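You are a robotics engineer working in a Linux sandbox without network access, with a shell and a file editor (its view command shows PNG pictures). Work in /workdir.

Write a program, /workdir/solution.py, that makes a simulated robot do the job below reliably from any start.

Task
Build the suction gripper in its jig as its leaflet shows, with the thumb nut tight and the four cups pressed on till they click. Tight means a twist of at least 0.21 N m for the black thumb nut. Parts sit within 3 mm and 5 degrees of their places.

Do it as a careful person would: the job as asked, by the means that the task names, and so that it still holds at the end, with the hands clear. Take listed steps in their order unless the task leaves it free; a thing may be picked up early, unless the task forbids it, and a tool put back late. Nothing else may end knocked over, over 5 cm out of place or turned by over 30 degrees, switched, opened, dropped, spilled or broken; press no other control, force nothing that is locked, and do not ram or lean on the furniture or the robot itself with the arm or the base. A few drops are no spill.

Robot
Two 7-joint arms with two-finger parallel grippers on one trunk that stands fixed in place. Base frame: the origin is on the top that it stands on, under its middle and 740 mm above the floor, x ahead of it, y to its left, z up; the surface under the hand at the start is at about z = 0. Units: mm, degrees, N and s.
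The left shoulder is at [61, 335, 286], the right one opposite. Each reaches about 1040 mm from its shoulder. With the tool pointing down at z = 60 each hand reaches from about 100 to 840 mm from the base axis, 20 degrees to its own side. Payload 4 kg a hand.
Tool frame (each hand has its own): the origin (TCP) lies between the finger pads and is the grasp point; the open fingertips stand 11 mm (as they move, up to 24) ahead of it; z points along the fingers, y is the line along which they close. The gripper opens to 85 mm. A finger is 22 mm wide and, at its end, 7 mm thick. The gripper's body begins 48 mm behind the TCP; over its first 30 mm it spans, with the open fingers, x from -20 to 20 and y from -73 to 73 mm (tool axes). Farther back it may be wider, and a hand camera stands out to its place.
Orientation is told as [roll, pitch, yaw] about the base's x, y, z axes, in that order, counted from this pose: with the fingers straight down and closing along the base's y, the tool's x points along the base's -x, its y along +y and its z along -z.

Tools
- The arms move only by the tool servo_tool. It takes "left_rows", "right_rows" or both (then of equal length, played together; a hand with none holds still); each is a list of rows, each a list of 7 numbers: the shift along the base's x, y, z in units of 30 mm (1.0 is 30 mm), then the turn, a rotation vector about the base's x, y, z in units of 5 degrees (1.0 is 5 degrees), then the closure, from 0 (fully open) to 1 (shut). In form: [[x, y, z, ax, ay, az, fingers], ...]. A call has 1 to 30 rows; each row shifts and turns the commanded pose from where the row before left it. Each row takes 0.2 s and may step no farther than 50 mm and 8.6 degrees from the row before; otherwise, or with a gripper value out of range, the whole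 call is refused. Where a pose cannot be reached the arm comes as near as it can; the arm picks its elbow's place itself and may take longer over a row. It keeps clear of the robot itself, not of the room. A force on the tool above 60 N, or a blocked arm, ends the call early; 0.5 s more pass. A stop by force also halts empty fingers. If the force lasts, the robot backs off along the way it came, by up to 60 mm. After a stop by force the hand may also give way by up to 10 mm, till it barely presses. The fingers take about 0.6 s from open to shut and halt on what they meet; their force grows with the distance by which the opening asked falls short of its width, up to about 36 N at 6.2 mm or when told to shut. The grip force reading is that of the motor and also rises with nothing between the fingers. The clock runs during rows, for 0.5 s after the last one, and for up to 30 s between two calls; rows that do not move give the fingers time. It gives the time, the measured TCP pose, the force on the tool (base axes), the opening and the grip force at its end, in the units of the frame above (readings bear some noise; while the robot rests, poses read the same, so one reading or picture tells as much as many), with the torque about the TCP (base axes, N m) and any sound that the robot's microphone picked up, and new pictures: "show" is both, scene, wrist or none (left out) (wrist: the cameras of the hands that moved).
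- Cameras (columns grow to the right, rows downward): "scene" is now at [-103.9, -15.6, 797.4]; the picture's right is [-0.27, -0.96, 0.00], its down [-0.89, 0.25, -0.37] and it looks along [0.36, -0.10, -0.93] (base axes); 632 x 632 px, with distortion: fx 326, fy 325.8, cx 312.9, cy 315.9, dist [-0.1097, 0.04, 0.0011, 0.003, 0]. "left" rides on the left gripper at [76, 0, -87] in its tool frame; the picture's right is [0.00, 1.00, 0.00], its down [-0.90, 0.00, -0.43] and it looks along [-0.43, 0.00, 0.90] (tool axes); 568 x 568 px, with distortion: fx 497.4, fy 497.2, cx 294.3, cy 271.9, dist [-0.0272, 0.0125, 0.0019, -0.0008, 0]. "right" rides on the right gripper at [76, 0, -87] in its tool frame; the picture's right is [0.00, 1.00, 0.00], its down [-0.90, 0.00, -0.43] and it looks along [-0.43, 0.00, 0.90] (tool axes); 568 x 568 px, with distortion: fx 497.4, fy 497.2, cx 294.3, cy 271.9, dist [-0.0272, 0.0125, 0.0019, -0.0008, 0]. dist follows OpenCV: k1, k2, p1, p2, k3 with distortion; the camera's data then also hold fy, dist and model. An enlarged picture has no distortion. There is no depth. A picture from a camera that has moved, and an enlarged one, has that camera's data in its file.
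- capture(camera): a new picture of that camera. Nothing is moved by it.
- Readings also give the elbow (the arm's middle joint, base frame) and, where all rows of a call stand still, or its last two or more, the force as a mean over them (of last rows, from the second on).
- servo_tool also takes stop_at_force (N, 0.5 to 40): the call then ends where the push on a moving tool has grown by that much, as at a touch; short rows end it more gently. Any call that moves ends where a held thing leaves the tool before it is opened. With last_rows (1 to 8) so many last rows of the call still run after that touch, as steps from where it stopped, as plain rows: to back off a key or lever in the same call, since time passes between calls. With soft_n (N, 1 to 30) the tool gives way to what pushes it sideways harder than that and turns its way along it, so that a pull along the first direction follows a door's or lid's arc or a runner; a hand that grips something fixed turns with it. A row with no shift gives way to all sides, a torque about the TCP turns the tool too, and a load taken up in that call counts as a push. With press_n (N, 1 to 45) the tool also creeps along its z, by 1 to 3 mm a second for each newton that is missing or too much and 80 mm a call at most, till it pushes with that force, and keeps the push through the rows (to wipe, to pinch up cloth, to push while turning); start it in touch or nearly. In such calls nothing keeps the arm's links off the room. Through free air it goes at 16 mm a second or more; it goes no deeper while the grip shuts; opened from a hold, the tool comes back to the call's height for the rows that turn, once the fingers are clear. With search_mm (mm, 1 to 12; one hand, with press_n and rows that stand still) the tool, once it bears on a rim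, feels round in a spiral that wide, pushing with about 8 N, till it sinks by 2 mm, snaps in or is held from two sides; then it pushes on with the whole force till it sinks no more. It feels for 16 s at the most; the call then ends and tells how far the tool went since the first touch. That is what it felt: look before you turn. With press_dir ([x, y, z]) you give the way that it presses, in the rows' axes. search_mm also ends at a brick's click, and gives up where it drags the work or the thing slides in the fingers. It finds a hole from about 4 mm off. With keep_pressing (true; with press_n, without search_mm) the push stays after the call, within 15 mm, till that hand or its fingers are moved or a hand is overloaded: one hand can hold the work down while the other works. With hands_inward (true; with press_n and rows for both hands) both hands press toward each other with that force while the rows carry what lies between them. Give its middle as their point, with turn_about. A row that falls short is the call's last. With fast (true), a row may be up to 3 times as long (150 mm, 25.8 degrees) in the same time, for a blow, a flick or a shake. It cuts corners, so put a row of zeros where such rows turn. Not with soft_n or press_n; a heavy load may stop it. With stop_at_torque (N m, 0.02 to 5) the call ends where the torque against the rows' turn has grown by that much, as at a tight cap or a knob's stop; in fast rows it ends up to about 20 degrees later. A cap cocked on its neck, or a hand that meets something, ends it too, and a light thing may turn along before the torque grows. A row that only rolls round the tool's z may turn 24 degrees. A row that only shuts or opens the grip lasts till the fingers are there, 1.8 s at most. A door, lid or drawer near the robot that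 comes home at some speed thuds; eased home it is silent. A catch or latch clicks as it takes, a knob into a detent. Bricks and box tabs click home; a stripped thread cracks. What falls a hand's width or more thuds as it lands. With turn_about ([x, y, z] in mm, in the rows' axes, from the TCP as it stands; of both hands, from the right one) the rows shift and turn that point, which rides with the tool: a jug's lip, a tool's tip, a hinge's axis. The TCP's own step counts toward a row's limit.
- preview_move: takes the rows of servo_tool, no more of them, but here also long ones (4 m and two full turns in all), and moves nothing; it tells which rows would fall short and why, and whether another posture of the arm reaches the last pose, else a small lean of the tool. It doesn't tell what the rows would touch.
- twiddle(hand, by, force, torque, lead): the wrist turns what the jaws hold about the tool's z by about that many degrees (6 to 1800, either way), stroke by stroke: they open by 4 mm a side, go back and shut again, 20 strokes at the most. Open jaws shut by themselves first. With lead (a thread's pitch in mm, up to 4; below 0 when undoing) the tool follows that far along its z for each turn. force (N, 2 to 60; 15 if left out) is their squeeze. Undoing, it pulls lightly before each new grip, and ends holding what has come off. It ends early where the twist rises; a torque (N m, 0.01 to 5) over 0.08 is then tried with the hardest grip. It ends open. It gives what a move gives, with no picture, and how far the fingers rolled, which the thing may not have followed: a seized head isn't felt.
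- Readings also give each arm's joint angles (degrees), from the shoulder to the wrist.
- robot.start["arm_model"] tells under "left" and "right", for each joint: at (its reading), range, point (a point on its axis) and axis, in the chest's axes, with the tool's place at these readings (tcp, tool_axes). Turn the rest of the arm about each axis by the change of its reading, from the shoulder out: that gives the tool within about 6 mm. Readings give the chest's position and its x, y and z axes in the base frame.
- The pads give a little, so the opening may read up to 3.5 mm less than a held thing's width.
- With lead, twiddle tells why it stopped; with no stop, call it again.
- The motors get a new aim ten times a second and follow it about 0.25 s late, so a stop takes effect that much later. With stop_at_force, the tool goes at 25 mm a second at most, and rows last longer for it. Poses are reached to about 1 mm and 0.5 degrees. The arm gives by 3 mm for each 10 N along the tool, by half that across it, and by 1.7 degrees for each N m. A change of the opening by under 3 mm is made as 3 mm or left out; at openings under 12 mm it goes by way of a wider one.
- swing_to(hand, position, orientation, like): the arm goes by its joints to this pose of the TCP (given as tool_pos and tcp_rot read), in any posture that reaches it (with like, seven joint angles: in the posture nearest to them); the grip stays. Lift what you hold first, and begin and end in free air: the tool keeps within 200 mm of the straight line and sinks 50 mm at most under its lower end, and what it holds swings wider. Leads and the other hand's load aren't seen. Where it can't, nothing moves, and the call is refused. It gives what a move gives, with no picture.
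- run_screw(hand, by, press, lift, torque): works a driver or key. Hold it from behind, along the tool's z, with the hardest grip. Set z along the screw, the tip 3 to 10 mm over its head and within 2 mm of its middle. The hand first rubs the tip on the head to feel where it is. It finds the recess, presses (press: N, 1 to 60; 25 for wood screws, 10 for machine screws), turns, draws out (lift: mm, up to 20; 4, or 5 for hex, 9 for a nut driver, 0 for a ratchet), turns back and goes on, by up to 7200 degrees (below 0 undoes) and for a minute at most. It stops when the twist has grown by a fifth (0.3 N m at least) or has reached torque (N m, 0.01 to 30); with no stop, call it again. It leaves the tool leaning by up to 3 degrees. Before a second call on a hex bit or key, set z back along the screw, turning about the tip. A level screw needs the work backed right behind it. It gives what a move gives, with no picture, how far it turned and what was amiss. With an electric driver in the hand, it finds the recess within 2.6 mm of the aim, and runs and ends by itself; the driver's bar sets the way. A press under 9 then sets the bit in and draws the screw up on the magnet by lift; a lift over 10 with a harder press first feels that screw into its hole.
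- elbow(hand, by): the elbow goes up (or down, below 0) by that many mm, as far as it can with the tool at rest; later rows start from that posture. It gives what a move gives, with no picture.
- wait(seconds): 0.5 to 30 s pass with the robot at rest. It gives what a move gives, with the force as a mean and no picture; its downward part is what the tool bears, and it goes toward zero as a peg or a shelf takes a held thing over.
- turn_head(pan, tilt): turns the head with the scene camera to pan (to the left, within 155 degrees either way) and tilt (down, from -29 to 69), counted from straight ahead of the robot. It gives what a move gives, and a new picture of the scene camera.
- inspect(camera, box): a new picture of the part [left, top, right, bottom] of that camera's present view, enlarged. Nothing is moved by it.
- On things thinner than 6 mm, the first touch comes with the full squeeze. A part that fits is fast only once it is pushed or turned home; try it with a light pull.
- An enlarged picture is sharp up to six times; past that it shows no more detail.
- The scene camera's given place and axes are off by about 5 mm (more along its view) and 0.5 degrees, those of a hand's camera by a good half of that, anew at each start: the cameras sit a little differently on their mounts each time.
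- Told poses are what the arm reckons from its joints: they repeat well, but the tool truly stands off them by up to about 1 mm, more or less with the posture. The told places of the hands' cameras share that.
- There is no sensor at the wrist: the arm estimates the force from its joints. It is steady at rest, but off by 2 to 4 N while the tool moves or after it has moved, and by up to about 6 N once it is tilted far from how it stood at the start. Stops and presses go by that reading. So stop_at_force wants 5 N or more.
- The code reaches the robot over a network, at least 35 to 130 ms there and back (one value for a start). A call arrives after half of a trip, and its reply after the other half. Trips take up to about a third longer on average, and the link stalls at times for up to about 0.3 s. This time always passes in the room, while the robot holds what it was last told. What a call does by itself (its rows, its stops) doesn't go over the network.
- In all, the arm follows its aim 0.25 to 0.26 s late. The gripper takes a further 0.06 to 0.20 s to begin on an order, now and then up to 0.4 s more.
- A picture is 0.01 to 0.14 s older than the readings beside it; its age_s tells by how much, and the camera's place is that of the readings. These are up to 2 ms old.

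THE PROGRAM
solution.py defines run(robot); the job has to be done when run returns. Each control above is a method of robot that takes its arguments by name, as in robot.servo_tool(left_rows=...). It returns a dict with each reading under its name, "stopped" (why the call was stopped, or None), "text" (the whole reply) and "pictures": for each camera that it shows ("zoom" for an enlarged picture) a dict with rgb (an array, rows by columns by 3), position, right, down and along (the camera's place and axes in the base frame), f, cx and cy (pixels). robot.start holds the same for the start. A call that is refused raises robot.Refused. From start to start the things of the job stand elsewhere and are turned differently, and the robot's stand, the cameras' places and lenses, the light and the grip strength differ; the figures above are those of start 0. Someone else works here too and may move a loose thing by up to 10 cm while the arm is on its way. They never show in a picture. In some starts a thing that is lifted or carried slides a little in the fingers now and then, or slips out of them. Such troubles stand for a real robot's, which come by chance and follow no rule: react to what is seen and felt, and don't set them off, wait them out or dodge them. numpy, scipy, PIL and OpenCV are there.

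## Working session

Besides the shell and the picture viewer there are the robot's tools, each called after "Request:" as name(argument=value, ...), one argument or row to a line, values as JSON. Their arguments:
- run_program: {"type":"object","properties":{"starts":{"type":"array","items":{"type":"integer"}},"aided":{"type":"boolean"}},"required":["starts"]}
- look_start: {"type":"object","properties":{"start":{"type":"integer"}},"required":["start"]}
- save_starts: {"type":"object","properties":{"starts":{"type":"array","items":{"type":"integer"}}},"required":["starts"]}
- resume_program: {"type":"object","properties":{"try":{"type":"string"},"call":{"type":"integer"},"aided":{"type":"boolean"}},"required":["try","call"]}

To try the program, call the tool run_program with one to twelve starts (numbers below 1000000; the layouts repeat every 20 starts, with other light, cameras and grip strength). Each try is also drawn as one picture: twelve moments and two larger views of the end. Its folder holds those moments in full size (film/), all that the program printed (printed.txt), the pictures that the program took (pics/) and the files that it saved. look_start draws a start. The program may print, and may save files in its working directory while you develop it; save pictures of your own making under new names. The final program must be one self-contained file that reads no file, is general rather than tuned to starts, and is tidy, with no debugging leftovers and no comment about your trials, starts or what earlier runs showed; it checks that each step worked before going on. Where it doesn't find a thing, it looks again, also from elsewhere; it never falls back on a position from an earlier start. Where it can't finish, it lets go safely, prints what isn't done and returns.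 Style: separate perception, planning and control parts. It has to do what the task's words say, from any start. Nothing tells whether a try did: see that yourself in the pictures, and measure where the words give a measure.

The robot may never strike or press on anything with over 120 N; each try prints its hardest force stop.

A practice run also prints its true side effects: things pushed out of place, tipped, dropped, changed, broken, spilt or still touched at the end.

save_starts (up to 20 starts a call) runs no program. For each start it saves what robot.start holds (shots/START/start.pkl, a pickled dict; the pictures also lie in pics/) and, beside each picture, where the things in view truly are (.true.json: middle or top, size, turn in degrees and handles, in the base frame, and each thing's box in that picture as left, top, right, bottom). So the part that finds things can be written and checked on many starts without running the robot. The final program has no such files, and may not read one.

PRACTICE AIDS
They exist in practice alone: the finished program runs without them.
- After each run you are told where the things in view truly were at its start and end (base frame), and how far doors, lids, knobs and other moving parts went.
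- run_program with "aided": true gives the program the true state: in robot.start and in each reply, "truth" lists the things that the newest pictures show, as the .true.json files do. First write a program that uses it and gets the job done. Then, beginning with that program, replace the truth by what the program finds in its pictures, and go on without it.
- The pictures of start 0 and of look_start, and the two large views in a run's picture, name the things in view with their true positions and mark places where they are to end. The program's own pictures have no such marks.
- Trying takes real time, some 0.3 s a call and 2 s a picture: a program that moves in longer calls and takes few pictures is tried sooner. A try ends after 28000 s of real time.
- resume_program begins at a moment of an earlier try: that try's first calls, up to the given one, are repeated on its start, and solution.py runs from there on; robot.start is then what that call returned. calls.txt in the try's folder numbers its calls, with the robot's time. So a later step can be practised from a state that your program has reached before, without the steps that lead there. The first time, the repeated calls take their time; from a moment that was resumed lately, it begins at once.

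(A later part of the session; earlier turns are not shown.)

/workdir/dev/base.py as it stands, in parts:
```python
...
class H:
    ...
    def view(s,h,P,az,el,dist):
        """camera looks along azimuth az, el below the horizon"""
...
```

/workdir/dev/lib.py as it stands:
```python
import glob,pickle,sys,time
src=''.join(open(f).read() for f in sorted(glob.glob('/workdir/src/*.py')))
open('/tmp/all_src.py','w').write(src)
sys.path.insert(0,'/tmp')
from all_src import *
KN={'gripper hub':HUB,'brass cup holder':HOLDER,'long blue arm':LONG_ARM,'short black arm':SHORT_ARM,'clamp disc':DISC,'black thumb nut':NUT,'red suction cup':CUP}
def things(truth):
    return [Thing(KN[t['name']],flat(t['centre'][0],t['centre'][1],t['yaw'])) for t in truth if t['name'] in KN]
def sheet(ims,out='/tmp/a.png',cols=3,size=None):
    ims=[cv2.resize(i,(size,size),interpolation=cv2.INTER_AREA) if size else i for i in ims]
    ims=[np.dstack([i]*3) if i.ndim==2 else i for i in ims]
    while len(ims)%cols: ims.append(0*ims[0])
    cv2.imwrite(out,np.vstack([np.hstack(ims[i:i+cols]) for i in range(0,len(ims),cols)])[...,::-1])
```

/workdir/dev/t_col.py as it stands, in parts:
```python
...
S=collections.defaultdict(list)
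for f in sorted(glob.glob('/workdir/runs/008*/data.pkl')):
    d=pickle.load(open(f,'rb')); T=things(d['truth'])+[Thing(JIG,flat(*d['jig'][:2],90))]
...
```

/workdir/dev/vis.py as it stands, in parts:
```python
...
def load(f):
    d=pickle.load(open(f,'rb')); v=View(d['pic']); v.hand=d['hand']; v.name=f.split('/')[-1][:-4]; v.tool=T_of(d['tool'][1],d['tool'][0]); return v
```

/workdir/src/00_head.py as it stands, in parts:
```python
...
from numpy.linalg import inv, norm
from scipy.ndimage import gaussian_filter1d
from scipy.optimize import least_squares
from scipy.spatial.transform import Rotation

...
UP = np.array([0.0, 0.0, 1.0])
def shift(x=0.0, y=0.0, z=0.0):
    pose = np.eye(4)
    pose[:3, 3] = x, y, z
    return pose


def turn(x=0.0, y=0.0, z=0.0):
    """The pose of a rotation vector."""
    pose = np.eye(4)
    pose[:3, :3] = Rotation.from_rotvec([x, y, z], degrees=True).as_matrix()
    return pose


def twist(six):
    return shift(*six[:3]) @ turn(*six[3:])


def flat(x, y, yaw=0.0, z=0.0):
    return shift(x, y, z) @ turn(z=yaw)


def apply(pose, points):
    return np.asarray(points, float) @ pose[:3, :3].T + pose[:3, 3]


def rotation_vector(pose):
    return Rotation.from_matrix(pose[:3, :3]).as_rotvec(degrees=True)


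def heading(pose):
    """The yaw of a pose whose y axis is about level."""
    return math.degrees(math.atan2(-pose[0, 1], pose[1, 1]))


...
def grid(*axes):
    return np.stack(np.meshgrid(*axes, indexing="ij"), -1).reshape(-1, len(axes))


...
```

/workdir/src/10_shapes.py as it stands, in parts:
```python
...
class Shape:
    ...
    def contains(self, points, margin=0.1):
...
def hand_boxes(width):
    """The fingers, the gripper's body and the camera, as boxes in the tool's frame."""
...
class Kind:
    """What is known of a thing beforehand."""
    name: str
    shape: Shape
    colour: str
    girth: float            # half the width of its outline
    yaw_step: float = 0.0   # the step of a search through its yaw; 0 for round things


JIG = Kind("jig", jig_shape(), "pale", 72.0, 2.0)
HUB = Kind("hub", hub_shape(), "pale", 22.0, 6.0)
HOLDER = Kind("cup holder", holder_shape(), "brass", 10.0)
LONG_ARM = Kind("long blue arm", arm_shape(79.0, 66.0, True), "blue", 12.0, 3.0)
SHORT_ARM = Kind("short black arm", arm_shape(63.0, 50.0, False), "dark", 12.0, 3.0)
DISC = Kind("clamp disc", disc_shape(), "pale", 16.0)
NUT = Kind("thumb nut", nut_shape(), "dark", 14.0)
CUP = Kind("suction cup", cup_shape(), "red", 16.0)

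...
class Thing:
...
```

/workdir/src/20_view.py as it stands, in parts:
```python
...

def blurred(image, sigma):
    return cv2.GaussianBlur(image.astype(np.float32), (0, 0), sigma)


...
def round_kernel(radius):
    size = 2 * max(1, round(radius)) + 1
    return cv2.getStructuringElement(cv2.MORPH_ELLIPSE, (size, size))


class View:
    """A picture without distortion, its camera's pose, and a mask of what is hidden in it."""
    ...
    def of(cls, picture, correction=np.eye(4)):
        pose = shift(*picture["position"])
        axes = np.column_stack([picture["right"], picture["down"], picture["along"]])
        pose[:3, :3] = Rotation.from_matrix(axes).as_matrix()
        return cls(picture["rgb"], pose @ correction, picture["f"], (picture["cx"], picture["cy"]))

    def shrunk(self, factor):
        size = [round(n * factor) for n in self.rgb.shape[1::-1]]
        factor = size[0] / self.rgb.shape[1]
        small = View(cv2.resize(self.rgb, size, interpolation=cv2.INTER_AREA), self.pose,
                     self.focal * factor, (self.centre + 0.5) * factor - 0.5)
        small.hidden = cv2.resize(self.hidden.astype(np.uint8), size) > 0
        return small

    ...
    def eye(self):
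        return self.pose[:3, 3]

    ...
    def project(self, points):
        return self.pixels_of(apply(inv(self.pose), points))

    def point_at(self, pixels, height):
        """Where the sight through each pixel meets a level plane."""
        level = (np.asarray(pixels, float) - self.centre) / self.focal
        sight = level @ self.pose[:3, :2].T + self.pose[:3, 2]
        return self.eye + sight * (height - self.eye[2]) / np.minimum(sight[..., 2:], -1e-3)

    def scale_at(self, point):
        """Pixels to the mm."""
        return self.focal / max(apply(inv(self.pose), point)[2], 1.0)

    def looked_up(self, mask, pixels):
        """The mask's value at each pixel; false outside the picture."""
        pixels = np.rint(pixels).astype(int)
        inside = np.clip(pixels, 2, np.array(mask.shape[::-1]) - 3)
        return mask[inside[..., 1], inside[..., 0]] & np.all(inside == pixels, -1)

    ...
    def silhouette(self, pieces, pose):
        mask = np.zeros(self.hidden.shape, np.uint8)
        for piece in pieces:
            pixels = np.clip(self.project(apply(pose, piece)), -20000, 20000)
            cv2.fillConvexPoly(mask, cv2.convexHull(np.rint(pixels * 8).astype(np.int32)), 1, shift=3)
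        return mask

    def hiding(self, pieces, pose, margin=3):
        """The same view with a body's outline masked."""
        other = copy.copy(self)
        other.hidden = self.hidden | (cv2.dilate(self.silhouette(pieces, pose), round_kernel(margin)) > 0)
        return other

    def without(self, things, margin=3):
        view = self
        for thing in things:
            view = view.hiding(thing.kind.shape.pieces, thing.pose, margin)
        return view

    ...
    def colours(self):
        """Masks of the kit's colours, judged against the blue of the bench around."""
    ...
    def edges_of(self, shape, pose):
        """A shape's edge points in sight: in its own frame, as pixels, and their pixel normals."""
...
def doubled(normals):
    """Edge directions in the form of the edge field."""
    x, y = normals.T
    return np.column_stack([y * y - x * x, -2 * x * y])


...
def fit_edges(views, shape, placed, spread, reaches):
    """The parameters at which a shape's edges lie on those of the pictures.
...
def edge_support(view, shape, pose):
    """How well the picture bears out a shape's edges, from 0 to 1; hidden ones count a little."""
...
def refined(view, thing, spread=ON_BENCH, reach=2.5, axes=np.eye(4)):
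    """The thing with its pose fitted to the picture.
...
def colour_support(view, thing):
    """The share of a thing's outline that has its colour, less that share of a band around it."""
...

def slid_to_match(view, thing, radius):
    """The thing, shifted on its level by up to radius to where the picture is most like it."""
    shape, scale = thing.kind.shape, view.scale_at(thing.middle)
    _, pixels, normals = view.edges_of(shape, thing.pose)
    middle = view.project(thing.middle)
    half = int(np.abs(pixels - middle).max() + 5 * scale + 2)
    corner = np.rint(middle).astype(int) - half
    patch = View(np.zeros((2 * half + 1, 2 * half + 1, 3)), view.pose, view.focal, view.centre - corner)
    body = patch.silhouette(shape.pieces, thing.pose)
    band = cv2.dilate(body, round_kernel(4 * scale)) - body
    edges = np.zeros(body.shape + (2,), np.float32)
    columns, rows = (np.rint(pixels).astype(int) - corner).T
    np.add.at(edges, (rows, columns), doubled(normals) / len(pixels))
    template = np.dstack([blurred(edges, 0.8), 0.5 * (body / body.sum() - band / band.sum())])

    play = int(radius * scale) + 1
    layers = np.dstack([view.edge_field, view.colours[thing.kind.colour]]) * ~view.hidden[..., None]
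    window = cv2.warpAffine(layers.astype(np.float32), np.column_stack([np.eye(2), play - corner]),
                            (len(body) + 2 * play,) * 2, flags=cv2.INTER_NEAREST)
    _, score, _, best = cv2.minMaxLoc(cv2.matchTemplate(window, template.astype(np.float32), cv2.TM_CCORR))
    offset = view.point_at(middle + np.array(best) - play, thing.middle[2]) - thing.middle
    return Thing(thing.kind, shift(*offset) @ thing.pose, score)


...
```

View /tmp/a.png

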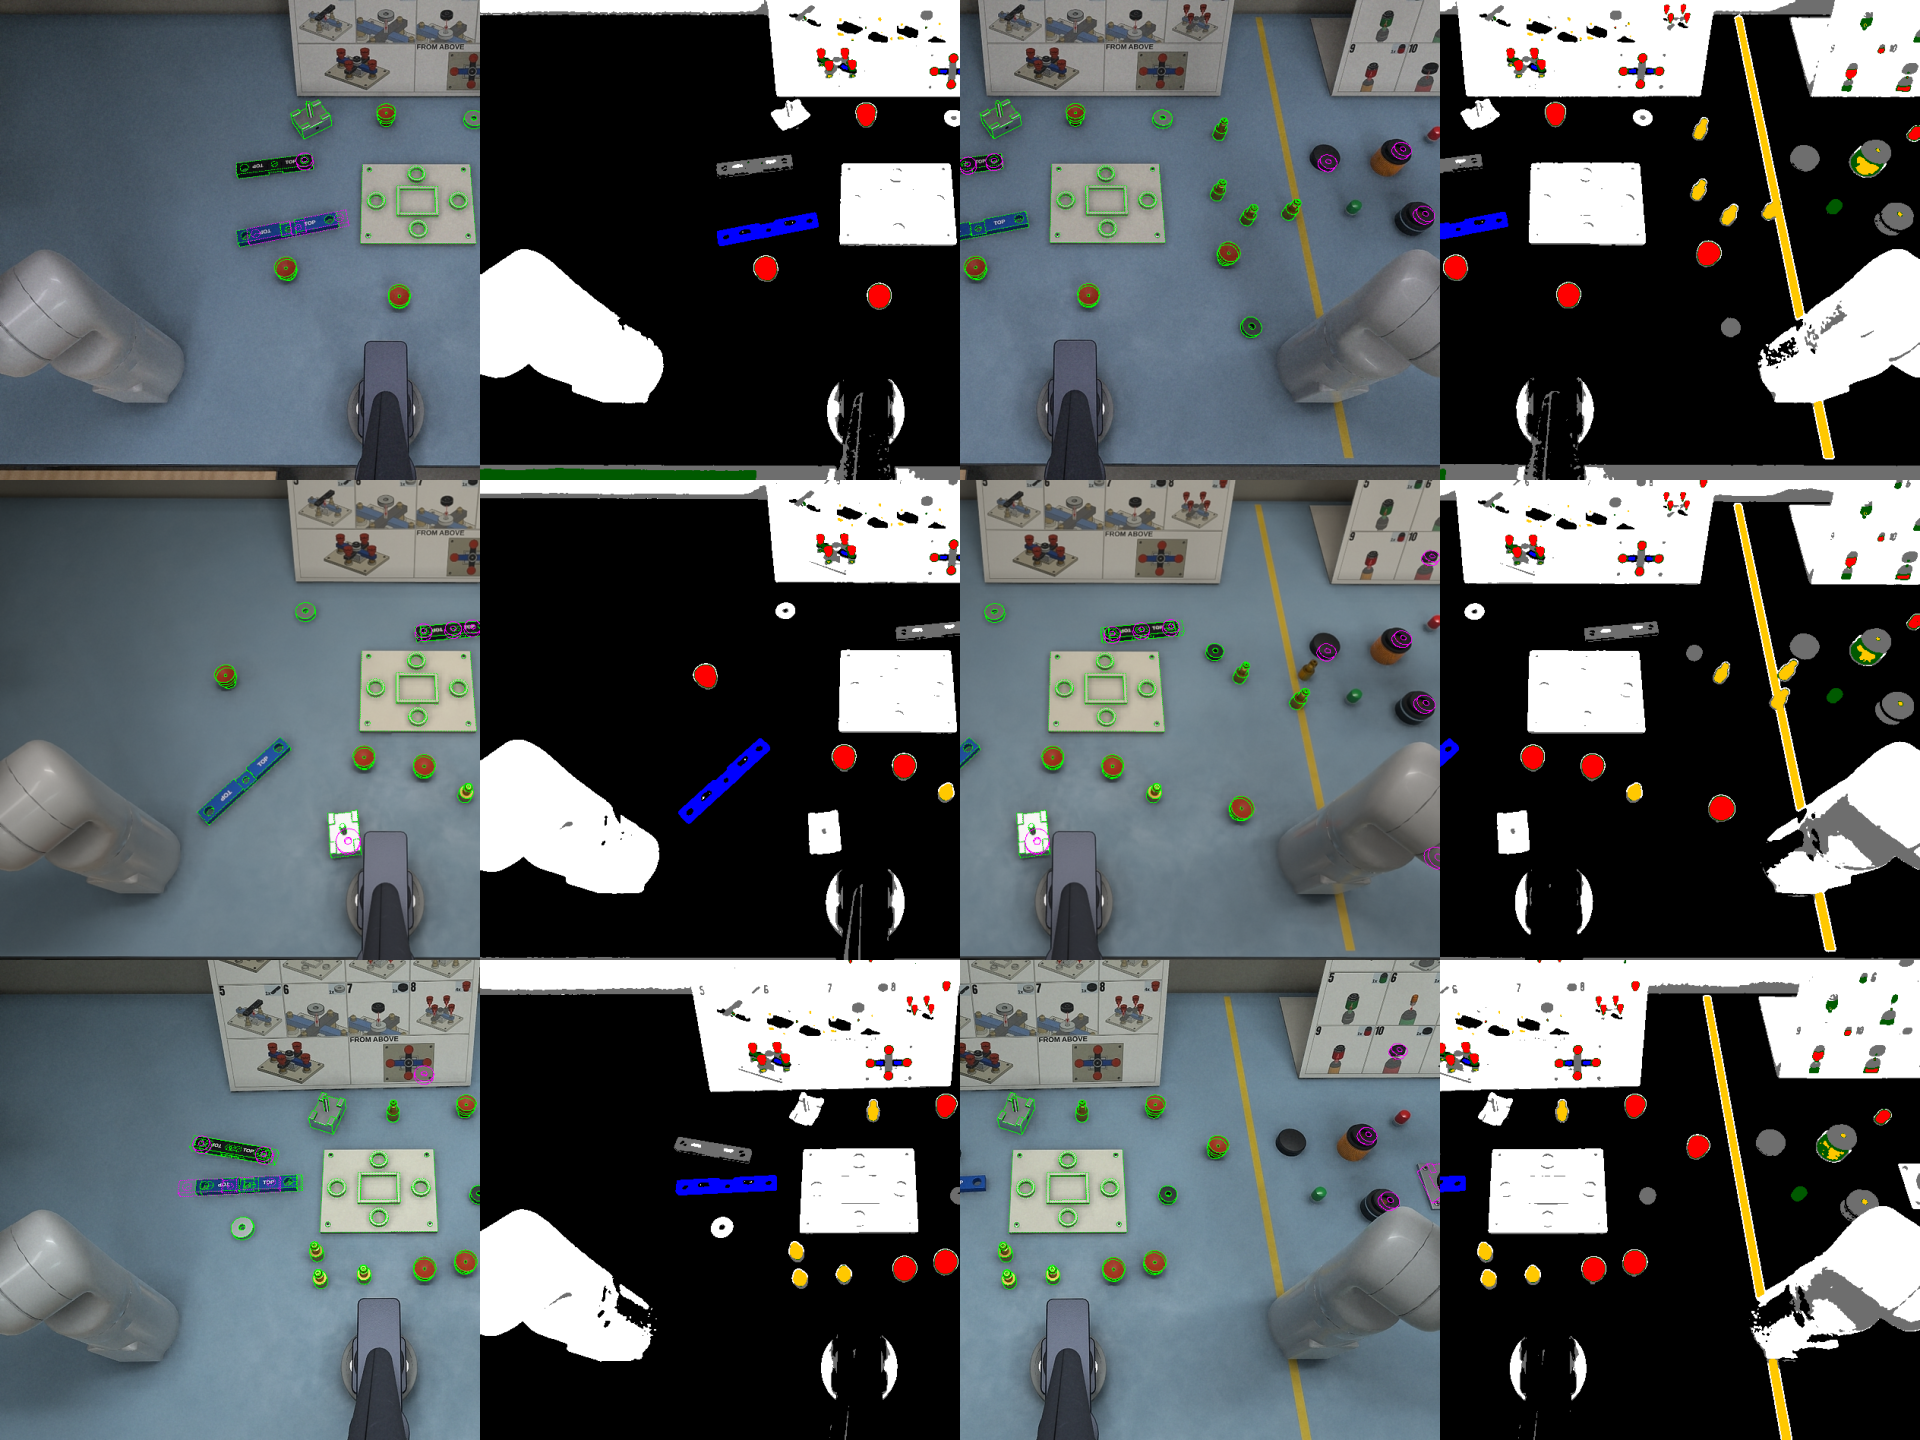

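```bash
cd /workdir && python3 - <<'E'
import re
s=open('src/20_view.py').read()
i=s.index('def slid_to_match'); s=s[:i]+'''def slid_to_match(view, layers, thing, radius):
    """The thing, shifted on its level by up to radius to where the picture is most like it."""
    shape, scale = thing.kind.shape, view.scale_at(thing.middle)
    _, pixels, normals = view.edges_of(shape, thing.pose)
    middle = view.project(thing.middle)
    half = int(np.abs(pixels - middle).max() + 5 * scale + 2)
    if half > len(layers):
        return Thing(thing.kind, thing.pose, -1.0)
    corner = np.rint(middle).astype(int) - half
    patch = View(np.zeros((2 * half + 1, 2 * half + 1, 3)), view.pose, view.focal, view.centre - corner)
    body = patch.silhouette(shape.pieces, thing.pose)
    band = cv2.dilate(body, round_kernel(4 * scale)) - body
    edges = np.zeros(body.shape + (2,), np.float32)
    columns, rows = (np.rint(pixels).astype(int) - corner).T
    np.add.at(edges, (rows, columns), doubled(normals) / len(pixels))
    template = np.dstack([blurred(edges, 0.8), 0.5 * (body / body.sum() - band / band.sum())])

    play = int(radius * scale) + 1
    window = cv2.warpAffine(layers, np.column_stack([np.eye(2), play - corner]),
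                            (len(body) + 2 * play,) * 2, flags=cv2.INTER_NEAREST)
    _, score, _, best = cv2.minMaxLoc(cv2.matchTemplate(window, template.astype(np.float32), cv2.TM_CCORR))
    offset = view.point_at(middle + np.array(best) - play, thing.middle[2]) - thing.middle
    return Thing(thing.kind, shift(*offset) @ thing.pose, score)


def found_near(view, kind, poses, radius):
    """The best fit of a kind within radius of any of these poses."""
    scale = view.scale_at(apply(poses[0], kind.shape.middle))
    coarse = view.shrunk(1.1 / scale) if scale > 1.5 else view
    layers = np.dstack([coarse.edge_field, coarse.colours[kind.colour]]) * ~coarse.hidden[..., None]
    best = max((slid_to_match(coarse, layers, Thing(kind, pose), radius) for pose in poses),
               key=lambda thing: thing.score)
    best = refined(view, best)
    best.score = (2 * best.score + colour_support(view, best)) / 3
    return best


def colour_spots(view, kind):
    """The places where a patch of the kind's colour has about its width, likeliest first."""
    scale = view.scale_at(view.point_at(np.array(view.hidden.shape[::-1]) / 2, 0.0))
    mask = cv2.medianBlur((view.colours[kind.colour] & ~view.hidden).astype(np.uint8), 3)
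    if kind.colour != "brass":
        mask = cv2.morphologyEx(mask, cv2.MORPH_CLOSE, round_kernel((4 + kind.girth / 8) * scale))
    depth = blurred(cv2.distanceTransform(mask, cv2.DIST_L2, 5), 1.0)
    rows, columns = np.nonzero((depth >= cv2.dilate(depth, np.ones((7, 7)))) & (depth > 2))
    places = view.point_at(np.column_stack([columns, rows]), kind.shape.middle[2])
    girths = depth[rows, columns] / [view.scale_at(place) for place in places]
    oddness = np.abs(np.log(girths / kind.girth))
    spots = []
    for index in np.argsort(oddness):
        if oddness[index] < 0.6 and all(norm(places[index] - spot) > 25 for spot in spots):
            spots.append(places[index])
    return spots


def on_bench(place):
    return BENCH_X[0] < place[0] < BENCH_X[1] and BENCH_Y[0] < place[1] < BENCH_Y[1]


def found_anywhere(view, kind, count):
    """Up to count upright things of a kind in the picture, best first."""
    yaws = np.arange(0, 180, kind.yaw_step or 180)
    radius = 40 if kind in (LONG_ARM, SHORT_ARM) else 0.2 * kind.girth + 15
    found = []
    for spot in filter(on_bench, colour_spots(view, kind)):
        if sum(thing.score > kind.least_score + 0.15 for thing in found) >= count:
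            break
        thing = found_near(view, kind, [flat(spot[0], spot[1], yaw) for yaw in yaws], radius)
        if thing.score > kind.least_score:
            found = distinct(found + [thing])
    return found[:count]


def distinct(things):
    """The things, best first, without those that overlap a better one."""
    kept = []
    for thing in sorted(things, key=lambda thing: -thing.score):
        inside = [other.kind.shape.contains(apply(inv(other.pose), thing.skin), -1.0) for other in kept]
        if all(share.mean() < 0.1 for share in inside):
            kept.append(thing)
    return kept


def camera_correction(views, jig):
    """How a hand camera truly sits, from pictures of the jig with the hand turned in place."""
    def placed(values):
        pose = jig.pose @ twist(values[6:])
        return [view.pose @ inv(twist(values[:6])) @ inv(view.pose) @ pose for view in views]

    spread = [3.0] * 3 + [0.4] * 3 + [10.0, 10.0, 0.0, 0.15, 0.15, 3.0]
    values = fit_edges(views, JIG.shape, placed, spread, [18, 14, 10, 7, 5, 4, 3, 2.5, 2])
    support = min(edge_support(view, JIG.shape, pose) for view, pose in zip(views, placed(values)))
    return twist(values[:6]), support


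def clutter_in(view):
    """Points on whatever else stands on the bench: low things, and boards that lean back."""
    step = 5.0
    xs, ys = np.arange(BENCH_X[0], BENCH_X[1] + 100, step), np.arange(*BENCH_Y, step)
    cells = grid(xs, ys, [0.0]).reshape(len(xs), len(ys), 3)
    foreign = view.colours["any"] & ~view.hidden
    taken = view.looked_up(foreign, view.project(cells)).astype(np.uint8)
    taken = cv2.morphologyEx(taken, cv2.MORPH_OPEN, np.ones((4, 4)))
    _, labels, sizes, _ = cv2.connectedComponentsWithStats(taken)
    is_board = (sizes[labels, cv2.CC_STAT_AREA] * step ** 2 > 120 ** 2) & (taken > 0)
    points = [np.zeros((0, 3))]
    standing = cells[(taken > 0) & ~is_board]
    for height in np.arange(5, 60, 10):
        standing = standing[view.looked_up(foreign, view.project(standing + height * UP))]
        points.append(standing + height * UP)
    columns = np.flatnonzero(is_board.any(0))
    if len(columns):
        feet = cells[median_filter(is_board.argmax(0)[columns], 15, mode="nearest"), columns]
        points += [feet + height * np.array([0.5, 0.0, 1.0]) for height in np.arange(0, 280, 8)]
    return np.vstack(points)
'''
s=s.replace('''def blurred(image''','''BENCH_X, BENCH_Y = (0.0, 620.0), (-620.0, 620.0)


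def blurred(image''',1)
open('src/20_view.py','w').write(s)
s=open('src/10_shapes.py').read()
s=s.replace('''    yaw_step: float = 0.0 ''','''    least_score: float      # a fit that scores less is something else
    yaw_step: float = 0.0 ''')
for a,b in [('72.0, 2.0','72.0, 0.5, 3.0'),('22.0, 6.0','22.0, 0.4, 6.0'),('"brass", 10.0','"brass", 10.0, 0.42'),('12.0, 3.0','12.0, 0.5, 3.0'),('"pale", 16.0','"pale", 16.0, 0.5'),('"dark", 14.0','"dark", 14.0, 0.6'),('"red", 16.0','"red", 16.0, 0.55')]: s=s.replace(a,b)
open('src/10_shapes.py','w').write(s)
s=open('src/00_head.py').read()
s=s.replace('import gaussian_filter1d','import gaussian_filter1d, median_filter').replace('from scipy.optimize import least_squares\n','from scipy.spatial import cKDTree\n')
open('src/00_head.py','w').write(s)
E
cat > dev/t_sv.py <<'E'
from lib import *
ims=[]
def fingers(v,p): return v.hiding([grid(*b.T) for b in hand_boxes(p['width'])[3:]],p['tool'])
for f in sorted(glob.glob('/workdir/runs/008*/data.pkl'))[int(sys.argv[1]):int(sys.argv[2])]:
    d=pickle.load(open(f,'rb')); T=things(d['truth'])+[Thing(JIG,flat(*d['jig'][:2],90))]
    for p in d['pics'][:2]:
        v=View.of(p['pic']); s='';t0=time.time()
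        for k,n in ((JIG,1),(CUP,4),(HOLDER,4),(LONG_ARM,1),(SHORT_ARM,1),(NUT,1),(HUB,1),(DISC,1)):
            F=found_anywhere(v,k,n); v=v.without(F,2)
            s+=' '+k.name[-4:]+str([(round(t.score,2) if min(norm(t.pose[:2,3]-u.pose[:2,3]) for u in T if u.kind is k)<18 else -round(t.score,2)) for t in F])
            if k is JIG and F: J=F[0]
        print(f[-12:-9],s,round(time.time()-t0,1))
    corr={}
    for h in('left','right'):
        P=[p for p in d['pics'] if p['tag']=='jig' and p['cam']==h]; V=[fingers(View.of(p['pic']),p) for p in P]; t0=time.time()
        F=[found_near(v,JIG,[J.pose@turn(z=a) for a in(-2,0,2)],25) for v in V]
        m=Thing(JIG,flat(*np.mean([t.pose[:2,3] for t in F],0),heading(F[0].pose)))
        corr[h],sup=camera_correction(V,m); print(' ',h,np.round(corr[h][:3,3],1),np.round(rotation_vector(corr[h]),2),round(sup,2),[round(t.score,2) for t in F],round(time.time()-t0,1))
    s=''
    for p in d['pics']:
        if p['tag']!='look': continue
        v=fingers(View.of(p['pic'],corr[p['cam']]),p); u=min(T,key=lambda t:norm(t.pose[:2,3]-p['tool'][:2,3]))
        t=found_near(v,u.kind,[shift(7,-6)@u.pose@turn(z=a*u.kind.yaw_step+1) for a in((-1,0,1) if u.kind.yaw_step else [0])],30)
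        s+=f' {u.kind.name[-4:]} {t.score:.2f} {np.round((t.pose-u.pose)[:2,3],1)}'
        im=v.rgb.copy(); im[v.hidden]//=2; im[v.hidden]+=np.uint8([0,40,0])
        for q in v.edges_of(t.kind.shape,t.pose)[1]: cv2.circle(im,tuple(np.rint(q).astype(int)),1,(0,255,0))
        if u.kind in (HUB,DISC,NUT,SHORT_ARM): ims.append(im)
    print(' ',s)
sheet(ims[:12],cols=4,size=400)
E
cd dev && python3 t_sv.py 0 6
```

```text
104  jig[0.87]  cup[0.87, 0.83, 0.74] lder[]  arm[0.8]  arm[0.69]  nut[] hub[0.53] disc[0.73] 4.9
104  jig[0.87]  cup[0.87, 0.83, 0.8, 0.73] lder[0.69, 0.69, 0.66, 0.61]  arm[0.78]  arm[0.7]  nut[0.85] hub[0.52] disc[0.71] 3.6
  left [ 0.4  0.  -3.3] [-0.01  0.06  0.01] 0.85 [0.88, 0.88, 0.87] 1.3
  right [-1.5  0.2 -0.9] [ 0.04 -0.25 -0.03] 0.83 [0.89, 0.88, 0.87] 1.4
   hub 0.71 [-0.4 -0.2] lder 0.70 [0.8 0. ]  arm 0.83 [ 0.1 -0.4]  arm 0.74 [-0.2  0.5] lder 0.70 [-0.6  0.6] disc 0.82 [-0.3  0.1]  cup 0.79 [0.7 0.7]  cup 0.80 [-0.2  0.1]
106  jig[0.88]  cup[0.88, 0.87, 0.78] lder[0.75]  arm[0.81]  arm[0.74]  nut[] hub[0.72] disc[0.72] 5.1
106  jig[0.88]  cup[0.87, 0.87, 0.87] lder[0.74, 0.67, 0.63, 0.61]  arm[0.52]  arm[0.73]  nut[0.86] hub[0.72] disc[0.71] 3.0
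  left [-0.9  0.7 -8.5] [ 0.18 -0.11 -0.01] 0.84 [0.76, 0.72, 0.73] 1.3
  right [0.1 0.1 1.5] [ 0.16 -0.09 -0.07] 0.82 [0.87, 0.86, 0.87] 1.3
   hub 0.76 [0.6 0.5] disc 0.85 [ 0.7 -0. ]  cup 0.82 [ 0.8 -0.1]  cup 0.82 [1.2 0.2]  arm 0.73 [ 1.5 -0.8]  nut 0.75 [ 1.3 -1.1]
109  jig[0.88]  cup[0.88, 0.88, 0.77] lder[0.77, 0.76, 0.74, 0.7]  arm[0.81]  arm[0.68]  nut[0.86] hub[0.58] disc[0.84] 5.0
109  jig[0.88]  cup[0.88, 0.87, 0.79, 0.76] lder[0.76, 0.76, 0.74, 0.69]  arm[0.6]  arm[]  nut[0.86] hub[0.6] disc[] 7.1
  left [ 0.5  1.6 -1.9] [ 0.05 -0.08 -0.06] 0.83 [0.87, 0.87, 0.86] 1.3
  right [-2.   2.7  3.1] [ 0.16 -0.31 -0.07] 0.84 [0.69, 0.87, 0.88] 1.3
   hub 0.73 [0.  1.2] lder 0.77 [-0.2  1.4]  arm 0.75 [-1.  -0.1]  nut 0.84 [0.3 0.9]  cup 0.77 [0.3 0.6]  arm 0.82 [-0.2 -0.6] disc 0.77 [-0.2 -0.4]  cup 0.77 [-0.1 -1. ]
112  jig[0.88]  cup[0.85, 0.74] lder[0.68]  arm[0.8]  arm[0.58]  nut[] hub[0.68] disc[] 5.1
112  jig[0.88]  cup[0.85, 0.74, 0.72, 0.71] lder[0.72, 0.71, 0.67, 0.59]  arm[0.8]  arm[0.59]  nut[0.83] hub[0.69] disc[0.72] 6.3
  left [ 1.4 -0.9 -1.8] [0.32 0.1  0.01] 0.86 [0.91, 0.91, 0.9] 1.3
  right [-0.2 -1.8  6.5] [ 0.47 -0.03 -0.  ] 0.85 [0.64, 0.73, 0.7] 1.3
   hub 0.14 [ -0.5 -37.7] lder 0.78 [ 1.4 -0. ]  arm 0.87 [0.8 0.3]  nut 0.80 [1.2 0.4]  arm 0.75 [ 1.1 -0.2] disc 0.88 [ 0.4 -0.2]
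117  jig[0.89]  cup[0.9, 0.76, 0.75] lder[0.7]  arm[0.84]  arm[0.75]  nut[0.83] hub[0.61] disc[0.9] 7.4
117  jig[0.88]  cup[0.88, 0.81, 0.77, 0.74] lder[0.76, 0.71, 0.68, 0.66]  arm[0.83]  arm[0.76]  nut[0.83] hub[] disc[0.89] 4.8
  left [-0.1  1.4  1.4] [0.11 0.14 0.04] 0.85 [0.9, 0.91, 0.9] 1.3
  right [-0.9  2.8 -0.5] [ 0.21  0.01 -0.  ] 0.85 [0.89, 0.88, 0.89] 1.4
   hub 0.67 [ 0.3 -0.3]  arm 0.84 [ 0.1 -0.3] lder 0.74 [-0.6 -1.2]  arm 0.88 [-0.7 -0.4] disc 0.79 [-1.3 -1.2]  nut 0.78 [-0.9 -1.1]  cup 0.79 [-0.1 -0.7]
119  jig[0.86]  cup[0.85, 0.78, 0.75, 0.73] lder[0.72, 0.71, 0.68]  arm[0.75]  arm[0.66]  nut[0.85] hub[0.61] disc[] 4.6
119  jig[0.87]  cup[0.85, 0.79, 0.75] lder[0.73, 0.7, 0.68, 0.64]  arm[]  arm[]  nut[0.85] hub[] disc[] 5.4
  left [-1.1  1.9 -2.6] [-0.03  0.11  0.11] 0.85 [0.86, 0.85, 0.86] 1.4
  right [ 2.7 -0.3 -2.9] [0.05 0.27 0.02] 0.79 [0.82, 0.83, 0.87] 1.4
    arm 0.87 [-0.1 -1.2]  arm 0.77 [-0.2  0.2]  nut 0.81 [-0.6 -0.1] hub 0.78 [ 0.8 -1. ] lder 0.75 [ 1.2 -1. ]  cup 0.80 [ 1. -1.]  cup 0.79 [ 0.5 -0.7]
```

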